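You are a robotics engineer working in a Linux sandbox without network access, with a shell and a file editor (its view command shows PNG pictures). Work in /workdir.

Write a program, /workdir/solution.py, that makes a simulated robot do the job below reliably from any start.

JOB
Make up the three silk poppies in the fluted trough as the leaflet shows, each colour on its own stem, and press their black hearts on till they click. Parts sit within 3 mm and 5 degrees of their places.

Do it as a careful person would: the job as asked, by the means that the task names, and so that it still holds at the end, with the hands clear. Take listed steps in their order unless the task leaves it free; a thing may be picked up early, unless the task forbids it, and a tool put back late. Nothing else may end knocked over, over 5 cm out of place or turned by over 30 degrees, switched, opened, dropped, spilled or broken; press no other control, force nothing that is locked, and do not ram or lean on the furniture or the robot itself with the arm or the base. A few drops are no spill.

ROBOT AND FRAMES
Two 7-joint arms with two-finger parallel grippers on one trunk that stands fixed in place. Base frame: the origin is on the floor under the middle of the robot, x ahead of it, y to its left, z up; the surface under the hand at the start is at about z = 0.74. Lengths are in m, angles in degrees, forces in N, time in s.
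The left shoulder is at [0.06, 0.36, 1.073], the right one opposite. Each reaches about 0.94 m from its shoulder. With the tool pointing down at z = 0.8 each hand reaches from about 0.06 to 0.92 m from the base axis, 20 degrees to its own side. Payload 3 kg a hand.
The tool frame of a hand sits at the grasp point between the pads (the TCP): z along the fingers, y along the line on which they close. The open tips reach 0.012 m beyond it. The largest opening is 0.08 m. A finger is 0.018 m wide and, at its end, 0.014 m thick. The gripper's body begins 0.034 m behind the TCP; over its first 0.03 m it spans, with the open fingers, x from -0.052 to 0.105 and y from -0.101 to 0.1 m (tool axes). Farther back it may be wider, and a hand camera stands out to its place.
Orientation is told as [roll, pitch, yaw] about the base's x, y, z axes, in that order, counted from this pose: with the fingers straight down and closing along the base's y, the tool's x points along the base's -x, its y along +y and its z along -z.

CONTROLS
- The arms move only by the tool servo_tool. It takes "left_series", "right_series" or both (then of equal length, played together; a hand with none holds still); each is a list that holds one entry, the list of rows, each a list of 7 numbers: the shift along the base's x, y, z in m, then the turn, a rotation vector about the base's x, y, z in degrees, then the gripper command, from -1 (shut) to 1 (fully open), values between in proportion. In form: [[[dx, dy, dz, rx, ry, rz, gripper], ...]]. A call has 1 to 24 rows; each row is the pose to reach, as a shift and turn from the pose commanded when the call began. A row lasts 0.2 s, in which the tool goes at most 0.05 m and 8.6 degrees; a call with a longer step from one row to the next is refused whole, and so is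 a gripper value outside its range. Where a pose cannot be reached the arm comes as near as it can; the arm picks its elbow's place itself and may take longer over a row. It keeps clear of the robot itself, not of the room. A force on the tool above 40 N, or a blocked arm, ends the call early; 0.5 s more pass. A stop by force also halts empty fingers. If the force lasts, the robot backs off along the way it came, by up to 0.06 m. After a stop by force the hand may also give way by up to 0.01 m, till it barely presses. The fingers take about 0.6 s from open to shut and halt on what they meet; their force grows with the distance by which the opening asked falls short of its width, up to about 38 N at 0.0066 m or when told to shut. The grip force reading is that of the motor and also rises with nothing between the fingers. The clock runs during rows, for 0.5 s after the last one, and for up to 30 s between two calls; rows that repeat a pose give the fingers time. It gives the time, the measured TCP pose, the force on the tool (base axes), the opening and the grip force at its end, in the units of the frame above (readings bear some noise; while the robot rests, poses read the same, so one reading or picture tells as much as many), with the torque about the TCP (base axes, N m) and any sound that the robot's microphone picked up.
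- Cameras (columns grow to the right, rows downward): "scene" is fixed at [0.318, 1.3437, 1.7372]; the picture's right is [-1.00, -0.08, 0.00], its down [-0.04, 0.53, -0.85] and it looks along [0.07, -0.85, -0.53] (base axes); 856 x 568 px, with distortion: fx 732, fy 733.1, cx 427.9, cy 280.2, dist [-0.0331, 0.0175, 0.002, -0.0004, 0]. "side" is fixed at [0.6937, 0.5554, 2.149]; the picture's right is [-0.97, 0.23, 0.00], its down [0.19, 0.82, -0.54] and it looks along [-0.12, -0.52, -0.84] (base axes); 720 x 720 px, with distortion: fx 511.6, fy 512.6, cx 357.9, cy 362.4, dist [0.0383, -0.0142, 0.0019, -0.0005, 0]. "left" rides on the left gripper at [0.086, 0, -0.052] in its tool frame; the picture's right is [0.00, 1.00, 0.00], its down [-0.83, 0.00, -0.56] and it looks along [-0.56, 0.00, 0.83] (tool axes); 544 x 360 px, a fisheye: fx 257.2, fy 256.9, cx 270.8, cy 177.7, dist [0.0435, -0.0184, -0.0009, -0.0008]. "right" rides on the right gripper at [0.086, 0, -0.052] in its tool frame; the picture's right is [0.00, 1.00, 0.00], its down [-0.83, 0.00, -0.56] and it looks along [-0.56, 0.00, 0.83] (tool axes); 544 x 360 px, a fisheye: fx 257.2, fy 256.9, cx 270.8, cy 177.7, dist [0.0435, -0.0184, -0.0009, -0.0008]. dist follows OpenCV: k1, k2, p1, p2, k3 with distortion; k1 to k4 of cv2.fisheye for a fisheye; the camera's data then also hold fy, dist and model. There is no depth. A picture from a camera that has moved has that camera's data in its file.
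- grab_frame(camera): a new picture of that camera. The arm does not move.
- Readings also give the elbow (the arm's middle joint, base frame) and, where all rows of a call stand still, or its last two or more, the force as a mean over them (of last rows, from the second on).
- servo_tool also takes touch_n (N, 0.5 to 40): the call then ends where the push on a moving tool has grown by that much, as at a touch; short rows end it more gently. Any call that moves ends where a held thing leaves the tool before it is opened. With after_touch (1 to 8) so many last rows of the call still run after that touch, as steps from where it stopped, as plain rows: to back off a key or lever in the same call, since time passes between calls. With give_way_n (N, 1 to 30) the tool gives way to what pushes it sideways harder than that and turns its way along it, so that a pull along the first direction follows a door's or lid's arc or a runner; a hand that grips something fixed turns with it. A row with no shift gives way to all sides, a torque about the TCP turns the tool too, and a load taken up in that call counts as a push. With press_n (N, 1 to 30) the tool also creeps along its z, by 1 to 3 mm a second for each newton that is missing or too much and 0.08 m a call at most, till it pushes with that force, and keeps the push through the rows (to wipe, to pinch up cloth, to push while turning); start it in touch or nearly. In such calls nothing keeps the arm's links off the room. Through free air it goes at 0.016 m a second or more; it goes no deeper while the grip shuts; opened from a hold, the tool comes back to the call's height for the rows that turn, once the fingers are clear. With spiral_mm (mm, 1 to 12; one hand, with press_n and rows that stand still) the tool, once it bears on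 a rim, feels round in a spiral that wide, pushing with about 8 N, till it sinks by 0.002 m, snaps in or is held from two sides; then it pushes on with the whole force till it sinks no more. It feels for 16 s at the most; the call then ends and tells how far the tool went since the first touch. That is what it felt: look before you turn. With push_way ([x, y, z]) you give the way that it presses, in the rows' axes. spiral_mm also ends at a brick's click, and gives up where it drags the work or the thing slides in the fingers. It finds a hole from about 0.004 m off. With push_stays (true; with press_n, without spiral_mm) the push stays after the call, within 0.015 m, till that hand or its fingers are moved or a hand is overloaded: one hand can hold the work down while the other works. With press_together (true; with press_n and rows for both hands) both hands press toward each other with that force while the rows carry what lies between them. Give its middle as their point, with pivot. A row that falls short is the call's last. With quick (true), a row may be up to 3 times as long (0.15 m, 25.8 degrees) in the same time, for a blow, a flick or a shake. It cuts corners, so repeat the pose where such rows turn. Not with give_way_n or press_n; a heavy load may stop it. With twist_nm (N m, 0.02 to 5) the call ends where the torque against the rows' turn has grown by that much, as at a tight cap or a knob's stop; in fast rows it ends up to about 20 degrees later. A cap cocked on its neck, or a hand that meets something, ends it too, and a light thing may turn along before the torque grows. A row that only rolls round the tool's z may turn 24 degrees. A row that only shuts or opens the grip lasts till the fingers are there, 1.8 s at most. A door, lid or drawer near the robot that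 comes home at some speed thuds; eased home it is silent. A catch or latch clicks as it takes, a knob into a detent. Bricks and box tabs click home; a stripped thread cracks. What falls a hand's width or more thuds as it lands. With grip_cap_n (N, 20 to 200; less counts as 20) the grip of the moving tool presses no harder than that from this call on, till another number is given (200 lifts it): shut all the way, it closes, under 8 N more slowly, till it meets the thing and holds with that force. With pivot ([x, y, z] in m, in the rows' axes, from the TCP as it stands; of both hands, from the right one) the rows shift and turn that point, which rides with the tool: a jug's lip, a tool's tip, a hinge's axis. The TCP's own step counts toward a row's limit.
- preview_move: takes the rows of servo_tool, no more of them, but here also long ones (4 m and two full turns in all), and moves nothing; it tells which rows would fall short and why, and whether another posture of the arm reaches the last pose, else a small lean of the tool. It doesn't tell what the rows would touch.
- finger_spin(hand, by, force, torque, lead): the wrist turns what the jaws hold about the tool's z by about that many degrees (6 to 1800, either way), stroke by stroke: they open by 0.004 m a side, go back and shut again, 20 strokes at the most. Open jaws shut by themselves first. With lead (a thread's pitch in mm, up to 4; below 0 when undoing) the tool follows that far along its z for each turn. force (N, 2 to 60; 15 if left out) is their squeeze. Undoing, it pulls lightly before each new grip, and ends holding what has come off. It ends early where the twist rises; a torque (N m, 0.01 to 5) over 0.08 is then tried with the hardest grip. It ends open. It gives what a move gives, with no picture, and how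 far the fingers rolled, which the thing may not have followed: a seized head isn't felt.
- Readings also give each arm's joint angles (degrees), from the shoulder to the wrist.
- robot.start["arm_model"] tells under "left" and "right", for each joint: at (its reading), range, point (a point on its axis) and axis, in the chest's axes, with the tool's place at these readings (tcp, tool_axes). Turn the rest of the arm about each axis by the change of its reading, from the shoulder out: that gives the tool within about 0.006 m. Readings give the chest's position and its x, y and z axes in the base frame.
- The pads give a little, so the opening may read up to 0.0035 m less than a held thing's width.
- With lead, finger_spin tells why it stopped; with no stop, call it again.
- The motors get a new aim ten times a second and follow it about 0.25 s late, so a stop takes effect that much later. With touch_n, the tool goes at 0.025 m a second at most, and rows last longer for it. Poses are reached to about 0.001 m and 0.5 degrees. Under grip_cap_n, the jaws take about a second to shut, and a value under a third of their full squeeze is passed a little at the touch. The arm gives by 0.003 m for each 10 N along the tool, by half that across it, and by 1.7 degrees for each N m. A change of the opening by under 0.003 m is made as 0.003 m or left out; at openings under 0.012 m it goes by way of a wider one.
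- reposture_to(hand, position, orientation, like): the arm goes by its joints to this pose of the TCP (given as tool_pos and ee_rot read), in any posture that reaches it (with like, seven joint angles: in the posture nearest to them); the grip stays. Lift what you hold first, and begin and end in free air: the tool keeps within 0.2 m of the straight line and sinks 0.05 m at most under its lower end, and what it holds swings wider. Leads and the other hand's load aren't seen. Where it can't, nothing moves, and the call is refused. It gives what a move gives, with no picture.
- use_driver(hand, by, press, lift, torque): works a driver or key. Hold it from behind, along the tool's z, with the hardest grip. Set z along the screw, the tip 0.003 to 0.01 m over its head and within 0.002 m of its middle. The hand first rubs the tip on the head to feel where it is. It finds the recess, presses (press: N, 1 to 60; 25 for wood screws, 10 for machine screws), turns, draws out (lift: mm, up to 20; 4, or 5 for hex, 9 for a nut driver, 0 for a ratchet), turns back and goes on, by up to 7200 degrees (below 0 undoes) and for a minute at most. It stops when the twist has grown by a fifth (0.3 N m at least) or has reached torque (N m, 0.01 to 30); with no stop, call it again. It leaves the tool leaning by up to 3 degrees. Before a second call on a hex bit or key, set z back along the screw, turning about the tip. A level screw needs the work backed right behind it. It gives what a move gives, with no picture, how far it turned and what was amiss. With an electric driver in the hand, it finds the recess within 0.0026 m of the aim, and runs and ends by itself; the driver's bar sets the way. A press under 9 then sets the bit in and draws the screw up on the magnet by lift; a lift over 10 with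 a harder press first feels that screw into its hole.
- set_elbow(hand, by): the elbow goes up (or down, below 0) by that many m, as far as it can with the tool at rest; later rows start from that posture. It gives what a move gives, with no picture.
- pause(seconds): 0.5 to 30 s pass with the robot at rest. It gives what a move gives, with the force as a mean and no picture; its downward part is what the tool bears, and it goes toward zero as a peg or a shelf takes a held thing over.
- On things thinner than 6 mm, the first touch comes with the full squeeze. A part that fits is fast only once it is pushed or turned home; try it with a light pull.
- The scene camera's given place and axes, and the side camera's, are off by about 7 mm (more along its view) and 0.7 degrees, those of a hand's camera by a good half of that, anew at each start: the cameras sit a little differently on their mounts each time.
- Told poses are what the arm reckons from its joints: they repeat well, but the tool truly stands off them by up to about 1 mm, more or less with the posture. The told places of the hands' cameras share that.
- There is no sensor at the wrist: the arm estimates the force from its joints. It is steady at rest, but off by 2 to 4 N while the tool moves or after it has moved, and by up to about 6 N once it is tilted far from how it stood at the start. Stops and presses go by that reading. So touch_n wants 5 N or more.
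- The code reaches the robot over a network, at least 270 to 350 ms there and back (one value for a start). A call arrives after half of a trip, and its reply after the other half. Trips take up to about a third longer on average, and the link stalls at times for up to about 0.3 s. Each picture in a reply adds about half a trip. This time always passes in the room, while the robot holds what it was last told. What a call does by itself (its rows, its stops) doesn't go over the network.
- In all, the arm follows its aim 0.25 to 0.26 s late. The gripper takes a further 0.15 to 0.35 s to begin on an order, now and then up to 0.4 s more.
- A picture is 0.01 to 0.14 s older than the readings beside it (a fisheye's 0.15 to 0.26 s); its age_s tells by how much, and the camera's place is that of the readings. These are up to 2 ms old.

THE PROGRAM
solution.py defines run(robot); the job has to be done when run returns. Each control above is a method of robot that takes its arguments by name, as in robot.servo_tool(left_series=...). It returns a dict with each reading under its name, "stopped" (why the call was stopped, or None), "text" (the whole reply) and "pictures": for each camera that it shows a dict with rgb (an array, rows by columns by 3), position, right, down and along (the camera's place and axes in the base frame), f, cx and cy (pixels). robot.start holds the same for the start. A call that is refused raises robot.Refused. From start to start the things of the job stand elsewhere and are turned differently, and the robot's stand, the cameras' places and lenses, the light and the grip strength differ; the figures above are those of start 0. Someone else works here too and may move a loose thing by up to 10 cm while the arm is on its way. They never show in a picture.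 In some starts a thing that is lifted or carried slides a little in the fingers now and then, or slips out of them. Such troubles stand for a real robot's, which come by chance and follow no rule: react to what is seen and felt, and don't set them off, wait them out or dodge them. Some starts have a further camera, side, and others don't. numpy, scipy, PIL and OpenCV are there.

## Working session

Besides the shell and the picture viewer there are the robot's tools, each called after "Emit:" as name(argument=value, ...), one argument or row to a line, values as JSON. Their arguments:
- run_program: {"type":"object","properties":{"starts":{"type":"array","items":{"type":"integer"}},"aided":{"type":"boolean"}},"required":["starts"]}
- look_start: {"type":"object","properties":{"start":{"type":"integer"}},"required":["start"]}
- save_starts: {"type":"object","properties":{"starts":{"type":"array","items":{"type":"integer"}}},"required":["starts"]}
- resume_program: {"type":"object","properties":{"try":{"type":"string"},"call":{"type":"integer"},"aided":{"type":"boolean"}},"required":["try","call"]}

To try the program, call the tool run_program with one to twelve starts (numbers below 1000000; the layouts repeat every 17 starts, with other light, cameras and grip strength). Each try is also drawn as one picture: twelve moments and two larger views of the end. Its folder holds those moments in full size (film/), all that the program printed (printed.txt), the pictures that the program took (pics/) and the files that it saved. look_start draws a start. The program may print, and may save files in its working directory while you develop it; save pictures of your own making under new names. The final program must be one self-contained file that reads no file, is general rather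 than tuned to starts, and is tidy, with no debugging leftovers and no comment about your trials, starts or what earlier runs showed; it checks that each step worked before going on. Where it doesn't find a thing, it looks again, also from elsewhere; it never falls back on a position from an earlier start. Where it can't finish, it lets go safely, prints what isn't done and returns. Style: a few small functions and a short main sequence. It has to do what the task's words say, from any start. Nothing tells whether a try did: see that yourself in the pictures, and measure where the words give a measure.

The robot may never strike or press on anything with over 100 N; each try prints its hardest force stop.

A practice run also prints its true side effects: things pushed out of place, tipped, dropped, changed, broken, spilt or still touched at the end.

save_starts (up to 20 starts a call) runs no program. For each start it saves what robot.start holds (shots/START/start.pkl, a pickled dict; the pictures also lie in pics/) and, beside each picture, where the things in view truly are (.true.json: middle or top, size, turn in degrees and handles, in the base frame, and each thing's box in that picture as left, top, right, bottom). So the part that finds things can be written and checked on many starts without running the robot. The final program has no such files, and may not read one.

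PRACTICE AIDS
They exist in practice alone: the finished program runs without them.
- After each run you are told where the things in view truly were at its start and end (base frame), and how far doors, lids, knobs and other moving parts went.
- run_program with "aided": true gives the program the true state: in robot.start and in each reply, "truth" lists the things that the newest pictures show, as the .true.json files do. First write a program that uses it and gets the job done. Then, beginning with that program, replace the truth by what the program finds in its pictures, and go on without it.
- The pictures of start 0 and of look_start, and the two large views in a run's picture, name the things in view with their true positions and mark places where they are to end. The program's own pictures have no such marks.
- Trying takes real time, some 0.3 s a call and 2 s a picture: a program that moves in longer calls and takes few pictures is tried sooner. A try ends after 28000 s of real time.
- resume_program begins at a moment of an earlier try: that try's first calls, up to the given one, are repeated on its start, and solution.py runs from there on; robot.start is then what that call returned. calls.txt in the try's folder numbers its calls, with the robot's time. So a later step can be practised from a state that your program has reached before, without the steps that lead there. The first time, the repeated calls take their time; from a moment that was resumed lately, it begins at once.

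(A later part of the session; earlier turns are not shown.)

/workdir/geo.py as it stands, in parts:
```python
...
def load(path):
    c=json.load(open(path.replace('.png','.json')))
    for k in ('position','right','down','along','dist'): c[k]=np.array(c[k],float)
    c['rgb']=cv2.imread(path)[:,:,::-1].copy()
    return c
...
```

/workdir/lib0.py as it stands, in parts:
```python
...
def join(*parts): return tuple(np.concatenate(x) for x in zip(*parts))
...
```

```bash
cd /workdir && ls
```

```text
ba.py
base.py
dbg.py
geo.py
lay.py
lib0.py
mont.py
mounts.pkl
petal.pkl
pics
runs
shots
shw.py
sil.py
solution.py
start0
t.py
t_exp.py
v
```

```bash
cd /workdir && cat lib0.py && cat sil.py && cat dbg.py lay.py && cat t_exp.py
```

```text
import numpy as np, cv2, pickle
from scipy import ndimage as ndi
from scipy.optimize import least_squares
from scipy.spatial.transform import Rotation as Rot
UP=np.array([0.,0,1])
DOWN=np.diag([-1.,1.,-1.])
CAM_AT=np.array([0.086,0,-0.052]); CAM_AXES=np.array([[0,1,0],[-.827,0,-.5622],[-.5622,0,.827]])
def ori(roll=0,pitch=0,yaw=0): return Rot.from_euler('xyz',[roll,pitch,yaw],degrees=True).as_matrix()@DOWN
def unit(v): return v/np.linalg.norm(v,axis=-1,keepdims=True)
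class View:
    def __init__(s,pic,mount=np.zeros(6)):
        s.pic=pic; s.rgb=pic['rgb'].astype(np.float32)
        s.told=np.array([pic['right'],pic['down'],pic['along']],float)
        s.R=s.told.T@CAM_AXES; s.tcp=np.array(pic['position'])-s.R@CAM_AT
        s.seat(mount)
    def seat(s,m):
        s.at=np.array(s.pic['position'])+m[:3]@s.told; s.axes=Rot.from_rotvec(m[3:]).as_matrix()@s.told; return s
    def project(s,P):
        c=s.pic; k=c['dist']; q=(np.asarray(P)-s.at)@s.axes.T
        r=np.hypot(q[...,0],q[...,1])+1e-12; t=np.arctan2(r,q[...,2]); t2=t*t
        g=t*(1+t2*(k[0]+t2*(k[1]+t2*(k[2]+t2*k[3]))))/r
        return np.stack([c['cx']+c['f']*g*q[...,0],c['cy']+c['fy']*g*q[...,1]],-1)
    def sample(s,uv):
        uv=uv.astype(np.float32); return cv2.remap(s.rgb,uv[...,0],uv[...,1],cv2.INTER_CUBIC)
    def inside(s,uv,m=4):
        h,w=s.rgb.shape[:2]
        return (uv[...,0]>m)&(uv[...,0]<w-m)&(uv[...,1]>m)&(uv[...,1]<h-m)&(np.hypot(uv[...,0]-s.pic['cx'],uv[...,1]-s.pic['cy'])<270)
    def patch(s,o,ex,ey,nx,ny,res):
        u,v=np.meshgrid(np.arange(-nx,nx+1)*res,np.arange(-ny,ny+1)*res)
        return s.sample(s.project(o+u[...,None]*ex+v[...,None]*ey))
def circle(c,r,n=32,axis=UP):
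    a=np.linspace(0,2*np.pi,n,endpoint=False); e1=unit(np.cross([0,1,0],axis)); e2=np.cross(axis,e1)
    N=np.outer(np.cos(a),e1)+np.outer(np.sin(a),e2)
    return c+r*N,np.cross(axis,N),N
def flanks(v,a,b,r,n):
    P=np.linspace(a,b,n); T=unit(b-a); N=unit(np.cross(T,P-v.at))
    return np.r_[P+r*N,P-r*N],np.tile(T,(2*n,1)),np.r_[N,-N]
def join(*parts): return tuple(np.concatenate(x) for x in zip(*parts))
def edges(v,P,T,N,reach,sign=0):
    uv=v.project(P); t=unit(v.project(P+1e-4*T)-uv); n=np.c_[-t[:,1],t[:,0]]
    n*=np.sign(((v.project(P+1e-4*N)-uv)*n).sum(1))[:,None]
    s=np.arange(-reach-1,reach+1.01,0.25)
    prof=sum(v.sample(uv[:,None]+s[:,None]*n[:,None]+k*t[:,None]) for k in(-1,0,1))/3
    g=ndi.gaussian_filter1d(prof,2.5,axis=1,order=1,mode='nearest')*4
    e=np.linalg.norm(g,axis=2) if not sign else np.maximum(sign*g.sum(2)/1.73,0)
    k=4+np.argmax((e*np.exp(-0.5*(s/reach)**2))[:,4:-4]*((e>=np.roll(e,1,1))&(e>=np.roll(e,-1,1)))[:,4:-4],1); i=np.arange(len(k))
    a,b,c=e[i,k-1],e[i,k],e[i,k+1]
    off=s[k]+0.25*np.clip(0.5*(a-c)/np.minimum(a-2*b+c,-1e-6),-1,1)
    w=np.clip((b-2)/8,0,1)*(b>=a)*(b>=c)*v.inside(uv)
    return uv+off[:,None]*n,n,w
def fit(views,outline,x0,sd,reaches=(4,2,1.5),sign=0,dbg=None):
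    x=x0=np.array(x0,float); sd=np.array(sd,float)
    for reach in reaches:
        found=[edges(v,*outline(v,x),reach,sign) for v in views]
        def res(x): return np.concatenate([w*((v.project(outline(v,x)[0])-uv)*n).sum(1) for v,(uv,n,w) in zip(views,found)])
        wt=np.ones(sum(len(f[2]) for f in found))
        for it in range(8):
            r=res(x); J=np.array([(res(x+d)-r)/1e-3 for d in np.diag(sd*1e-3)]).T
            if it: wt=1/(1+(r/(0.2*reach))**2)
            H=J.T@(J*wt[:,None])/0.4**2+np.eye(len(x))
            x=x-sd*np.linalg.solve(H,J.T@(wt*r)/0.4**2+(x-x0)/sd)
    w=np.concatenate([f[2] for f in found]); good=(np.abs(res(x))<0.6)&(w>0.3)
    if dbg is not None: dbg.extend([(v,v.project(outline(v,x)[0]),f) for v,f in zip(views,found)])
    return x,good.mean(),sd*np.sqrt(np.diag(np.linalg.inv(H)))
EX,EY=np.eye(3)[:2]
def eyelet(v,h,search=0.012):
    res=0.0005; n=int(search/res); im=v.patch(h,EX,EY,n+20,n+20,res)[...,0]
    r=np.hypot(*np.mgrid[-20:21,-20:21])*res
    _,sc,_,loc=cv2.minMaxLoc(cv2.matchTemplate(im,((r>0.0036)&(r<0.0074)).astype(np.float32),cv2.TM_CCOEFF_NORMED))
    if sc<0.6: return None
    h=h+[(loc[0]-n)*res,(loc[1]-n)*res,0]
    x,q,_=fit([v],lambda v,x:circle(h+[x[0],x[1],0],0.0074+x[2]),[0,0,0],[.002,.002,.0005],(2,1.5),-1)
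    return v.project(h+[x[0],x[1],0]) if q>0.7 else None
def calibrate(views,H):
    obs=[(v,k,uv) for v in views for k in range(3) if (uv:=eyelet(v,H[k])) is not None]
    def f(x): return np.concatenate([v.seat(x[:6]).project(H[k]+x[6+3*k:9+3*k])-uv for v,k,uv in obs]+[x[:3]/0.003*0.3,x[3:6]/0.005*0.3])
    r=least_squares(f,np.zeros(15),x_scale=0.001,loss='soft_l1',f_scale=0.4)
    print('cal',len(obs),round(r.fun[:-6].std(),2),np.round(r.x[:3]*1000,2),np.round(np.degrees(r.x[3:6]),2),np.round(H+r.x[6:].reshape(3,3),4).tolist())
    return r.x[:6],H+r.x[6:].reshape(3,3)
class Arm:
    def __init__(s,robot,side):
        s.r=robot; s.side=side; s.last=robot.start; s.g=np.clip(robot.start[side+'_finger_gap']/0.04-1,-1,1); s.mount=np.zeros(6); s.sync()
    def read(s,k): return np.array(s.last[s.side+'_'+k])
    def sync(s): s.p=s.read('tool_pos'); s.R=ori(*s.read('ee_rot'))
    def show(s,tag=''):
        L=s.last; k=s.side
        print(tag,k[0],L['time'],L[k+'_tool_pos'],'F',L[k+'_ft_force'],'gap',L[k+'_finger_gap'],L[k+'_grip_force'],(L['stopped'] or '')[:90],[x for x in L['text'].split('\n') if not x.startswith(('left','right','time','chest'))])
    def go(s,p=None,R=None,gap=None,step=0.04,hold=0,tag=None,**kw):
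        p=s.p if p is None else np.array(p,float); R=s.R if R is None else R
        if gap is not None: s.g=float(np.clip(gap/0.04-1,-1,1))
        while True:
            d=p-s.p; w=Rot.from_matrix(R@s.R.T).as_rotvec(degrees=True)
            n=max(1,int(np.ceil(max(np.linalg.norm(d)/step,np.linalg.norm(w)/8))))
            m=min(n,24-hold)
            rows=[[*(d*k/n),*(w*k/n),s.g] for k in range(1,m+1)]
            rows+= [rows[-1]]*hold
            s.last=s.r.servo_tool(**{s.side+'_series':[[[float(x) for x in r] for r in rows]]},**kw)
            s.p=s.p+d*m/n; s.R=Rot.from_rotvec(w*m/n,degrees=True).as_matrix()@s.R
            if s.last['stopped']: s.sync()
            elif np.linalg.norm(s.read('tool_pos')-s.p)>0.004 and not kw: s.sync(); print('short',s.side,np.round(p,3),s.p); break
            if m==n or s.last['stopped']: break
        if tag or s.last['stopped']: s.show(tag or 'STOP')
        return s.last
    def look(s): return View(s.r.grab_frame(camera=s.side)['pictures'][s.side],s.mount)
    def tour(s,C,H,yaw):
        vs=[]
        for (r,p,y,h) in [(0,-10,0,.10),(0,-10,45,.06),(0,-35,0,.05),(0,-10,-45,.06),(0,0,0,.04)]:
            R=ori(r,p,yaw+y); s.go(C-R[:,2]*h,R); vs.append(s.look())
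        s.mount,H=calibrate(vs,H); return H
def truth(robot,name): return [t for t in robot.start['truth'] if t['name']==name]
def holes(robot):
    t=truth(robot,'fluted trough')[0]; a=np.radians(t['yaw'])
    return np.array([[t['centre'][0]+k*0.085*np.cos(a),t['centre'][1]+k*0.085*np.sin(a),0.7925] for k in(-1,0,1)])
import numpy as np, cv2, pickle
exec(open('lib0.py').read())
from scipy.spatial import cKDTree
def lathe(profile,n=28):
    r,z=np.array(profile,float).T; a=np.linspace(0,2*np.pi,n+1)
    return np.stack([np.outer(r,np.cos(a)),np.outer(r,np.sin(a)),np.outer(z,a*0+1)],-1)
def mesh(*grids):
    V=[];Q=[];k=0
    for g in grids:
        i=k+np.arange(g[...,0].size).reshape(g.shape[:2]); k+=i.size
        V.append(g.reshape(-1,3)/1000); Q.append(np.stack([i[:-1,:-1],i[:-1,1:],i[1:,1:],i[1:,:-1]],-1).reshape(-1,4))
    return np.concatenate(V),np.concatenate(Q)
def outline(v,P,Q,S=4,step=6):
    uv=v.project(P); o=np.floor(uv.min(0))-2; w,h=((uv.max(0)-o+3)*S).astype(int)
    m=np.zeros((h,w),np.uint8)
    for q in np.rint((uv-o)*S*16).astype(np.int32)[Q]: cv2.fillConvexPoly(m,q,1,8,4)
    c=max(cv2.findContours(m,cv2.RETR_EXTERNAL,cv2.CHAIN_APPROX_NONE)[0],key=len)[:,0]/S+o
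    t=unit(ndi.gaussian_filter1d(c,4,0,1,mode='wrap'))[::step]; c=ndi.gaussian_filter1d(c,2,0,mode='wrap')[::step]
    return c,np.c_[-t[:,1],t[:,0]],cKDTree(uv).query(c)[1]
def edges2(v,uv,n,reach):
    t=np.c_[-n[:,1],n[:,0]]
    s=np.arange(-reach-1,reach+1.01,0.25)
    prof=sum(v.sample(uv[:,None]+s[:,None]*n[:,None]+k*t[:,None]) for k in(-1,0,1))/3
    g=ndi.gaussian_filter1d(prof,2.5,axis=1,order=1,mode='nearest')*4
    e=np.linalg.norm(g,axis=2)
    k=4+np.argmax((e*np.exp(-0.5*(s/reach)**2))[:,4:-4]*((e>=np.roll(e,1,1))&(e>=np.roll(e,-1,1)))[:,4:-4],1); i=np.arange(len(k))
    a,b,c=e[i,k-1],e[i,k],e[i,k+1]
    off=s[k]+0.25*np.clip(0.5*(a-c)/np.minimum(a-2*b+c,-1e-6),-1,1)
    return off,np.clip((b-2)/8,0,1)*(b>=a)*(b>=c)*v.inside(uv)
def fit2(views,model,x0,sd,reaches=(8,5,3,2,1.5),dbg=None,reg=None):
    """model(x,k)->(P,Q) for view k"""
    x=x0=np.array(x0,float); sd=np.array(sd,float)
    for reach in reaches:
        J=[];r=[];W=[]
        if dbg is not None: dbg.clear()
        for k,v in enumerate(views):
            P,Q=model(x,k); c,n,i=outline(v,P,Q); off,w=edges2(v,c,n,reach); u=v.project(P[i])
            J.append(np.array([((v.project(model(x+d,k)[0][i])-u)*n).sum(1)/1e-3 for d in np.diag(sd*1e-3)]).T); r.append(off); W.append(w)
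            if dbg is not None: dbg.append((v,c,(c+off[:,None]*n,n,w)))
        J,r,W=map(np.concatenate,(J,r,W)); d=np.zeros(len(x)); wt=W
        Pm=np.eye(len(x))+(0 if reg is None else reg)
        for it in range(8):
            H=J.T@(J*wt[:,None])/0.5**2+Pm
            d=np.linalg.solve(H,J.T@(wt*r)/0.5**2-Pm@((x-x0)/sd)); e=r-J@d; wt=W/(1+(e/(0.25*reach))**2)
        x=x+sd*d
    return x,np.mean((np.abs(e)<0.6)&(W>0.3)),np.median(np.abs(e[W>0.3]))
def put(V,p,yaw=0): return V@Rot.from_euler('z',yaw,degrees=True).as_matrix().T+p
import numpy as np, cv2
def overlay(item,size=400,pad=12,flip=True):
    v,uv,(tg,n,w)=item
    ok=v.inside(uv); c=(uv[ok].min(0)+uv[ok].max(0))/2; half=(uv[ok].max(0)-uv[ok].min(0)).max()/2+pad; s=size/(2*half)
    M=np.array([[s,0,size/2-s*c[0]],[0,s,size/2-s*c[1]]])
    im=cv2.warpAffine(v.rgb,M,(size,size),flags=cv2.INTER_CUBIC); im=(255*(np.clip(im,0,255)/255)**0.6).astype(np.uint8)
    for p,q,k in zip(uv,tg,w):
        a=M@[*p,1]; b=M@[*q,1]
        if k>0.3: cv2.circle(im,(int(b[0]*8),int(b[1]*8)),10,(255,0,0),-1,cv2.LINE_AA,3)
        cv2.circle(im,(int(a[0]*8),int(a[1]*8)),7,(0,255,255),-1,cv2.LINE_AA,3)
    return im[::-1,::-1].copy() if flip else im
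def sheet(ims,cols,name):
    h=max(i.shape[0] for i in ims); w=max(i.shape[1] for i in ims); rows=(len(ims)+cols-1)//cols
    M=np.zeros((rows*h,cols*w,3),np.uint8)
    for k,i in enumerate(ims): M[k//cols*h:k//cols*h+i.shape[0],k%cols*w:k%cols*w+i.shape[1]]=i
    cv2.imwrite(name,M[:,:,::-1])
import json,glob,pickle,sys
import numpy as np
def things(s):
    best={}
    for f in glob.glob(f'shots/{s}/pics/*.true.json'):
        for t in json.load(open(f))['things']:
            best[(t['name'],tuple(t['centre']))]=t
    return sorted(best.values(),key=lambda t:t['name'])
if __name__=='__main__':
  for s in range(17):
    st=pickle.load(open(f'shots/{s}/start.pkl','rb'))
    print('---',s,st['left_tool_pos'],st['right_tool_pos'],st['left_ee_rot'],st['chest position'],list(st['pictures']), np.round(st['pictures']['scene']['position'],2), st['pictures']['left']['rgb'].shape, st['pictures']['left']['f'])
    d={}
    for t in things(s):
        d.setdefault(t['name'],[]).append('(%.3f %.3f y%d%s)'%(t['centre'][0],t['centre'][1],t['yaw'],' t%d'%t['tilt'] if t['tilt'] else ''))
    print('; '.join(k+': '+''.join(v) for k,v in d.items()), set(t['foot_top_z'][0] for t in things(s)))
def run(robot):
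    R=Arm(robot,'right'); L=Arm(robot,'left'); L.go([0.6,0.38,1.0],ori()); R.go([0.6,-0.36,1.0],ori()); out={}
    for d in (0.50,0.56,0.62,0.68,0.74,0.78,0.82,0.86,0.90):
      for z in (0.757,0.95):
        for h in range(-120,121,30):
          for t in (-50,-30,0,10,20,30,40):
            p=np.array([0.06+d*np.cos(0.26),-0.36+d*np.sin(0.26),z]); rows=[]
            for k in (0.5,1):
                w=Rot.from_matrix(ori(0,-t*k,(h+15)*k)@R.R.T).as_rotvec(degrees=True); rows.append([*((p-R.p)*[k,k,0]),*w,1])
            rows.append([*(p-R.p),*w,1])
            out[d,z,h,t]=robot.preview_move(right_series=[[[float(x) for x in r] for r in rows]])['text']
    pickle.dump(out,open('e.pkl','wb'))
```

```bash
cd /workdir && python3 -c "
import pickle,collections
o=pickle.load(open('runs/020_start9/e.pkl','rb'))
ks=list(o)
import re
c=collections.Counter(re.sub(r'[-0-9.]+','#',v) for v in o.values())
for k,v in c.most_common(12): print(v,k[:400])
for z in (0.757,0.95):
  print('z',z)
  for t in (-50,-30,0,10,20,30,40):
    s='t%3d '%t
    for d in (0.50,0.56,0.62,0.68,0.74,0.78,0.82,0.86,0.90):
      s+=' %.2f:'%d+''.join('o' if 'every row is in reach' in o[d,z,h,t] else ('m' if not re.search(r'rows? .{0,10}3',o[d,z,h,t]) else '.') for h in range(-120,121,30))
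    print(s)
"
python3 lay.py | cut -c1-420
```

```text
748 every row is in reach
269 right hand would fall short: row #, # (row #: the arm is stretched; short by # m and # degrees; no clear posture reaches the last pose from here)
78 right hand would fall short: row #, # (row #: the arm is stretched; short by # m and # degrees; no clear posture reaches the last pose from here; it does with the tool turned by [#, #, #] degrees about the base axes)
10 right hand would fall short: row # (row #: the arm is stretched; short by # m and # degrees; no clear posture reaches the last pose from here)
10 right hand would fall short: row #, #, # (row #: the arm is stretched; short by # m and # degrees; no clear posture reaches the last pose from here)
8 right hand would fall short: row # (row #: the arm is stretched; short by # m and # degrees; another posture of the arm reaches the last pose)
5 right hand would fall short: row # (row #: the arm is stretched; short by # m and # degrees; no clear posture reaches the last pose from here; it does with the tool turned by [#, #, #] degrees about the base axes)
3 right hand would fall short: row # (row #: joint # at its end (# is at the shoulder); short by # m and # degrees; another posture of the arm reaches the last pose)
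2 right hand would fall short: row #, # (row #: joint # at its end (# is at the shoulder); short by # m and # degrees; no clear posture reaches the last pose from here; it does with the tool turned by [#, #, #] degrees about the base axes)
1 right hand would fall short: row # (row #: joint # at its end (# is at the shoulder); short by # m and # degrees; no clear posture reaches the last pose from here; it does with the tool turned by [#, #, #] degrees about the base axes)
z 0.757
t-50  0.50:ooooooooo 0.56:ooooooooo 0.62:oooo.oooo 0.68:ooo...ooo 0.74:oo.....oo 0.78:o.......o 0.82:o.......o 0.86:......... 0.90:.........
t-30  0.50:ooooooooo 0.56:ooooooooo 0.62:ooooooooo 0.68:ooooooooo 0.74:oom...moo 0.78:oo.....oo 0.82:o.......o 0.86:......... 0.90:.........
t  0  0.50:ooooooooo 0.56:ooooooooo 0.62:ooooooooo 0.68:ooooooooo 0.74:ooooooooo 0.78:ooooooooo 0.82:......... 0.86:......... 0.90:.........
t 10  0.50:ooooooooo 0.56:ooooooooo 0.62:ooooooooo 0.68:ooooooooo 0.74:ooooooooo 0.78:mooooooom 0.82:...ooo... 0.86:......... 0.90:.........
t 20  0.50:ooooooooo 0.56:ooooooooo 0.62:ooooooooo 0.68:ooooooooo 0.74:ooooooooo 0.78:.ooooooo. 0.82:..ooooo.. 0.86:......... 0.90:.........
t 30  0.50:ooooooooo 0.56:ooooooooo 0.62:ooooooooo 0.68:ooooooooo 0.74:mooooooom 0.78:.ooooooo. 0.82:..ooooo.. 0.86:...ooo... 0.90:.........
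t 40  0.50:ooooooooo 0.56:ooooooooo 0.62:ooooooooo 0.68:ooooooooo 0.74:.ooooooo. 0.78:.ooooooo. 0.82:..ooooo.. 0.86:...ooo... 0.90:.........
z 0.95
t-50  0.50:ooooooooo 0.56:ooooooooo 0.62:oooo.oooo 0.68:ooo...ooo 0.74:oo.....oo 0.78:oo.....oo 0.82:o.......o 0.86:o.......o 0.90:.........
t-30  0.50:ooooooooo 0.56:ooooooooo 0.62:ooooooooo 0.68:ooooooooo 0.74:oom...moo 0.78:oo.....oo 0.82:o.......o 0.86:......... 0.90:.........
t  0  0.50:ooooooooo 0.56:ooooooooo 0.62:ooooooooo 0.68:ooooooooo 0.74:ooooooooo 0.78:ooooooooo 0.82:......... 0.86:......... 0.90:.........
t 10  0.50:ooooooooo 0.56:ooooooooo 0.62:ooooooooo 0.68:ooooooooo 0.74:ooooooooo 0.78:mooooooom 0.82:..mooom.. 0.86:......... 0.90:.........
t 20  0.50:ooooooooo 0.56:ooooooooo 0.62:ooooooooo 0.68:ooooooooo 0.74:ooooooooo 0.78:.ooooooo. 0.82:..ooooo.. 0.86:...ooo... 0.90:.........
t 30  0.50:ooooooooo 0.56:ooooooooo 0.62:ooooooooo 0.68:ooooooooo 0.74:mooooooom 0.78:.ooooooo. 0.82:..ooooo.. 0.86:...ooo... 0.90:....m....
t 40  0.50:ooooooooo 0.56:ooooooooo 0.62:ooooooooo 0.68:ooooooooo 0.74:.ooooooo. 0.78:.ooooooo. 0.82:..ooooo.. 0.86:..ooooo.. 0.90:...ooo...
--- 0 [0.4936, 0.3059, 1.0054] [0.5513, -0.2557, 1.0463] [0.0, 0.0, 0.0] [0.0001, -0.0, 1.0728] ['scene', 'right', 'left', 'side'] [0.32 1.34 1.74] (360, 544, 3) 257.2
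flower calyx: (0.645 0.033 y-36)(0.642 0.237 y-45)(0.686 0.237 y-30); fluted trough: (0.754 -0.054 y-71); leaf pair: (0.802 0.160 y-65)(0.784 0.252 y-49)(0.851 0.370 y28); long stem: (0.860 0.299 y-90 t2); medium stem: (0.860 0.247 y-90 t2); short stem: (0.860 0.198 y-90); small petal cup: (0.784 -0.439 y-49)(0.626 -0.242 y-56)(0.582 -0.315 y-9); wide petal ring: (0.875 -0.280 y-72)(0.774 -0.328 y-58)(0.882 -0.156 y-
--- 1 [0.5386, 0.2846, 1.0866] [0.5473, -0.1784, 1.0904] [0.0, 0.0, 0.0] [-0.0, 0.0, 1.0731] ['scene', 'right', 'left', 'side'] [-0.21  1.    1.53] (360, 544, 3) 257.2
flower calyx: (0.719 0.172 y-102)(0.647 0.251 y-2)(0.689 0.315 y4); fluted trough: (0.799 -0.043 y-76); leaf pair: (0.776 0.145 y-75)(0.800 0.265 y-13)(0.768 0.363 y-12); long stem: (0.860 0.299 y-90 t2); medium stem: (0.860 0.247 y-90 t2); short stem: (0.860 0.198 y-90); small petal cup: (0.607 -0.330 y-54)(0.673 -0.206 y-12)(0.678 -0.371 y-5); wide petal ring: (0.874 -0.225 y-92)(0.781 -0.430 y-58)(0.797 -0.245 y6)
--- 2 [0.6498, 0.2387, 1.0311] [0.5152, -0.1335, 1.096] [0.0, 0.0, -0.1] [0.0001, -0.0, 1.0732] ['scene', 'right', 'left', 'side'] [ 0.2  -2.38  1.44] (360, 544, 3) 257.2
flower calyx: (0.709 0.180 y-92)(0.589 0.167 y-13)(0.811 0.260 y-11); fluted trough: (0.777 -0.034 y-91); leaf pair: (0.800 0.159 y-62)(0.745 0.275 y-5)(0.873 0.380 y-3); long stem: (0.860 0.299 y-90 t2); medium stem: (0.860 0.247 y-90 t2); short stem: (0.860 0.198 y-90); small petal cup: (0.672 -0.437 y-42)(0.622 -0.138 y-49)(0.666 -0.284 y6); wide petal ring: (0.840 -0.313 y-72)(0.785 -0.446 y-54)(0.770 -0.206 y-11
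--- 3 [0.5351, 0.2929, 1.0279] [0.5624, -0.1643, 1.0528] [0.0, 0.0, 0.0] [0.0001, 0.0, 1.0729] ['scene', 'right', 'left', 'side'] [-0.45 -2.3   1.38] (360, 544, 3) 257.2
flower calyx: (0.673 0.182 y-81)(0.628 0.179 y0)(0.773 0.302 y-15); fluted trough: (0.731 -0.046 y-102); leaf pair: (0.760 0.159 y-63)(0.754 0.245 y-14)(0.657 0.348 y5); long stem: (0.860 0.299 y-90 t2); medium stem: (0.860 0.247 y-90 t2); short stem: (0.860 0.198 y-90); small petal cup: (0.611 -0.379 y-54)(0.608 -0.112 y-4)(0.659 -0.304 y34); wide petal ring: (0.822 -0.330 y-73)(0.840 -0.448 y-62)(0.780 -0.239 y-34)
--- 4 [0.4672, 0.2356, 1.0923] [0.6408, -0.2784, 0.9988] [0.0, 0.0, 0.0] [-0.0002, 0.0001, 1.0731] ['scene', 'right', 'left', 'side'] [0.08 1.4  1.69] (360, 544, 3) 257.2
flower calyx: (0.694 0.153 y-97)(0.822 0.103 y-9)(0.800 0.278 y-5); fluted trough: (0.767 -0.054 y-68); leaf pair: (0.781 0.148 y-86)(0.798 0.226 y-30)(0.726 0.377 y4); long stem: (0.860 0.299 y-90 t2); medium stem: (0.860 0.247 y-90 t2); short stem: (0.860 0.198 y-90); small petal cup: (0.676 -0.389 y-99)(0.626 -0.226 y-38)(0.592 -0.326 y14); wide petal ring: (0.854 -0.303 y-90)(0.879 -0.433 y-61)(0.759 -0.270 y-10)
--- 5 [0.4667, 0.2419, 1.0118] [0.542, -0.2347, 1.0948] [0.0, 0.0, 0.0] [-0.0001, 0.0, 1.0729] ['scene', 'right', 'left', 'side'] [-0.35 -2.34  1.36] (360, 544, 3) 257.2
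flower calyx: (0.655 0.184 y-92)(0.569 0.168 y-19)(0.648 0.274 y-30); fluted trough: (0.721 -0.039 y-87); leaf pair: (0.808 0.081 y-69)(0.785 0.220 y-17)(0.785 0.352 y25); long stem: (0.860 0.299 y-90 t2); medium stem: (0.860 0.247 y-90 t2); short stem: (0.860 0.198 y-90); small petal cup: (0.692 -0.405 y-89)(0.584 -0.208 y-48)(0.699 -0.346 y-15); wide petal ring: (0.815 -0.313 y-75)(0.853 -0.422 y-19)(0.874 -0.193 y
--- 6 [0.649, 0.2453, 1.0742] [0.5275, -0.2293, 1.056] [0.0, 0.0, 0.0] [0.0, 0.0001, 1.0731] ['scene', 'right', 'left', 'side'] [-0.14  1.06  1.52] (360, 544, 3) 257.2
flower calyx: (0.714 0.056 y-87)(0.715 0.231 y-60)(0.594 0.176 y-10); fluted trough: (0.782 -0.044 y-91); leaf pair: (0.794 0.134 y-91)(0.804 0.249 y-64)(0.787 0.397 y4); long stem: (0.860 0.299 y-90 t2); medium stem: (0.860 0.247 y-90 t2); short stem: (0.860 0.198 y-90); small petal cup: (0.609 -0.425 y-86)(0.615 -0.184 y-51)(0.653 -0.262 y-13); wide petal ring: (0.829 -0.309 y-79)(0.897 -0.430 y-33)(0.811 -0.212 y-
--- 7 [0.5885, 0.2553, 1.0741] [0.6089, -0.2445, 1.0006] [0.0, 0.0, 0.2] [0.0001, -0.0001, 1.0728] ['scene', 'right', 'left', 'side'] [-0.04  1.05  1.57] (360, 544, 3) 257.2
flower calyx: (0.613 0.050 y-59)(0.693 0.157 y-48)(0.747 0.310 y21); fluted trough: (0.742 -0.038 y-111); leaf pair: (0.783 0.144 y-83)(0.761 0.216 y0)(0.734 0.396 y18); long stem: (0.860 0.299 y-90 t2); medium stem: (0.860 0.247 y-90 t2); short stem: (0.860 0.198 y-90); small petal cup: (0.722 -0.438 y-86)(0.662 -0.232 y-29)(0.574 -0.331 y6); wide petal ring: (0.872 -0.288 y-55)(0.756 -0.318 y-48)(0.779 -0.227 y-3) 
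--- 8 [0.6279, 0.2423, 1.0248] [0.5505, -0.2301, 1.0267] [0.0, 0.0, 0.0] [-0.0001, -0.0001, 1.0731] ['scene', 'right', 'left', 'side'] [0.09 1.09 1.44] (360, 544, 3) 257.2
flower calyx: (0.582 0.125 y-60)(0.682 0.129 y-10)(0.721 0.298 y8); fluted trough: (0.750 -0.033 y-103); leaf pair: (0.765 0.154 y-70)(0.786 0.241 y-33)(0.744 0.382 y7); long stem: (0.860 0.299 y-90 t2); medium stem: (0.860 0.247 y-90 t2); short stem: (0.860 0.198 y-90); small petal cup: (0.584 -0.434 y-87)(0.596 -0.165 y-7)(0.800 -0.375 y37); wide petal ring: (0.887 -0.284 y-107)(0.867 -0.455 y-25)(0.778 -0.217 y11)
--- 9 [0.4994, 0.2369, 1.0838] [0.5453, -0.1623, 1.054] [0.0, 0.0, 0.0] [0.0001, 0.0, 1.073] ['scene', 'right', 'left', 'side'] [0.52 1.1  1.27] (360, 544, 3) 257.2
flower calyx: (0.603 0.040 y-98)(0.744 0.139 y-63)(0.671 0.213 y-27); fluted trough: (0.713 -0.034 y-102); leaf pair: (0.791 0.153 y-77)(0.748 0.253 y-49)(0.671 0.389 y2); long stem: (0.860 0.299 y-90 t2); medium stem: (0.860 0.247 y-90 t2); short stem: (0.860 0.198 y-90); small petal cup: (0.595 -0.417 y-95)(0.599 -0.208 y-39)(0.589 -0.337 y-32); wide petal ring: (0.785 -0.326 y-73)(0.855 -0.457 y-43)(0.773 -0.217 y
--- 10 [0.4546, 0.2536, 1.0305] [0.6415, -0.2223, 1.0431] [0.0, 0.0, -0.1] [0.0002, 0.0001, 1.0731] ['scene', 'right', 'left', 'side'] [ 0.12 -2.77  1.32] (360, 544, 3) 257.2
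flower calyx: (0.692 0.120 y-93)(0.607 0.203 y-22)(0.747 0.264 y14); fluted trough: (0.751 -0.034 y-101); leaf pair: (0.877 0.026 y-68)(0.768 0.218 y-19)(0.829 0.378 y-2); long stem: (0.860 0.299 y-90 t2); medium stem: (0.860 0.247 y-90 t2); short stem: (0.860 0.198 y-90); small petal cup: (0.720 -0.436 y-38)(0.713 -0.262 y-54)(0.594 -0.286 y15); wide petal ring: (0.797 -0.326 y-92)(0.823 -0.430 y-7)(0.855 -0.224 y7)
--- 11 [0.5521, 0.2702, 1.1055] [0.6319, -0.2384, 1.0369] [0.0, 0.0, 0.0] [0.0002, -0.0002, 1.073] ['scene', 'right', 'left', 'side'] [ 0.01 -3.04  1.81] (360, 544, 3) 257.2
flower calyx: (0.611 0.113 y-100)(0.658 0.138 y-55)(0.639 0.316 y3); fluted trough: (0.725 -0.049 y-79); leaf pair: (0.757 0.166 y-80)(0.772 0.251 y-27)(0.682 0.392 y34); long stem: (0.860 0.299 y-90 t2); medium stem: (0.860 0.247 y-90 t2); short stem: (0.860 0.198 y-90); small petal cup: (0.584 -0.414 y-53)(0.596 -0.160 y-67)(0.712 -0.245 y15); wide petal ring: (0.754 -0.317 y-89)(0.812 -0.432 y-48)(0.801 -0.235 y-2
--- 12 [0.5844, 0.3015, 1.0176] [0.5265, -0.2179, 1.061] [0.0, 0.0, 0.0] [0.0001, 0.0, 1.073] ['scene', 'right', 'left', 'side'] [0.62 1.03 1.28] (360, 544, 3) 257.2
flower calyx: (0.626 0.092 y-37)(0.676 0.233 y-50)(0.619 0.320 y7); fluted trough: (0.759 -0.050 y-114); leaf pair: (0.815 0.145 y-63)(0.747 0.178 y-54)(0.662 0.385 y33); long stem: (0.860 0.299 y-90 t2); medium stem: (0.860 0.247 y-90 t2); short stem: (0.860 0.198 y-90); small petal cup: (0.606 -0.428 y-41)(0.610 -0.242 y-12)(0.696 -0.317 y-22); wide petal ring: (0.785 -0.328 y-75)(0.780 -0.430 y-12)(0.760 -0.232 y-
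--- 13 [0.5313, 0.3398, 1.0153] [0.6556, -0.2215, 1.0757] [0.0, 0.0, 0.0] [-0.0002, -0.0, 1.0729] ['scene', 'right', 'left', 'side'] [-0.32  1.06  1.25] (360, 544, 3) 257.2
flower calyx: (0.648 0.153 y-62)(0.614 0.223 y-43)(0.678 0.258 y-31); fluted trough: (0.757 -0.040 y-94); leaf pair: (0.843 0.087 y-93)(0.796 0.186 y-34)(0.838 0.369 y4); long stem: (0.860 0.299 y-90 t2); medium stem: (0.860 0.247 y-90 t2); short stem: (0.860 0.198 y-90); small petal cup: (0.714 -0.462 y-108)(0.652 -0.214 y-21)(0.761 -0.377 y18); wide petal ring: (0.798 -0.306 y-85)(0.897 -0.447 y-58)(0.802 -0.227 y-
--- 14 [0.4898, 0.2695, 1.0778] [0.5685, -0.1796, 1.0394] [0.0, 0.1, 0.0] [-0.0, 0.0, 1.0731] ['scene', 'right', 'left', 'side'] [0.03 1.06 1.21] (360, 544, 3) 257.2
flower calyx: (0.604 0.075 y-36)(0.787 0.108 y-30)(0.682 0.304 y-5); fluted trough: (0.727 -0.051 y-102); leaf pair: (0.862 0.083 y-40)(0.744 0.205 y-48)(0.779 0.283 y3); long stem: (0.860 0.299 y-90 t2); medium stem: (0.860 0.247 y-90 t2); short stem: (0.860 0.198 y-90); small petal cup: (0.572 -0.418 y-70)(0.604 -0.194 y-16)(0.780 -0.218 y-2); wide petal ring: (0.767 -0.321 y-65)(0.749 -0.447 y0)(0.856 -0.151 y-7) 
--- 15 [0.574, 0.3213, 1.0342] [0.5741, -0.1979, 1.0938] [0.0, 0.0, 0.1] [0.0001, 0.0, 1.0729] ['scene', 'right', 'left', 'side'] [-0.16  1.03  1.36] (360, 544, 3) 257.2
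flower calyx: (0.592 0.079 y-50)(0.668 0.141 y-8)(0.635 0.300 y4); fluted trough: (0.736 -0.034 y-77); leaf pair: (0.755 0.148 y-63)(0.771 0.249 y-24)(0.760 0.315 y-26); long stem: (0.860 0.299 y-90 t2); medium stem: (0.860 0.247 y-90 t2); short stem: (0.860 0.198 y-90); small petal cup: (0.782 -0.450 y-76)(0.601 -0.228 y-35)(0.682 -0.326 y1); wide petal ring: (0.810 -0.314 y-86)(0.875 -0.449 y-51)(0.791 -0.234 y14) 
--- 16 [0.533, 0.2233, 1.0477] [0.6258, -0.2192, 1.1] [0.0, -0.1, 0.0] [-0.0, 0.0002, 1.073] ['scene', 'right', 'left', 'side'] [0.02 1.09 1.38] (360, 544, 3) 257.2
flower calyx: (0.675 0.190 y-40)(0.795 0.206 y-54)(0.719 0.178 y-27); fluted trough: (0.743 -0.048 y-86); leaf pair: (0.651 0.064 y-74)(0.631 0.253 y-57)(0.776 0.371 y-7); long stem: (0.860 0.299 y-90 t2); medium stem: (0.860 0.247 y-90 t2); short stem: (0.860 0.198 y-90); small petal cup: (0.706 -0.401 y-66)(0.653 -0.210 y-12)(0.750 -0.269 y5); wide petal ring: (0.880 -0.234 y-57)(0.788 -0.349 y-32)(0.846 -0.146 y-1
```

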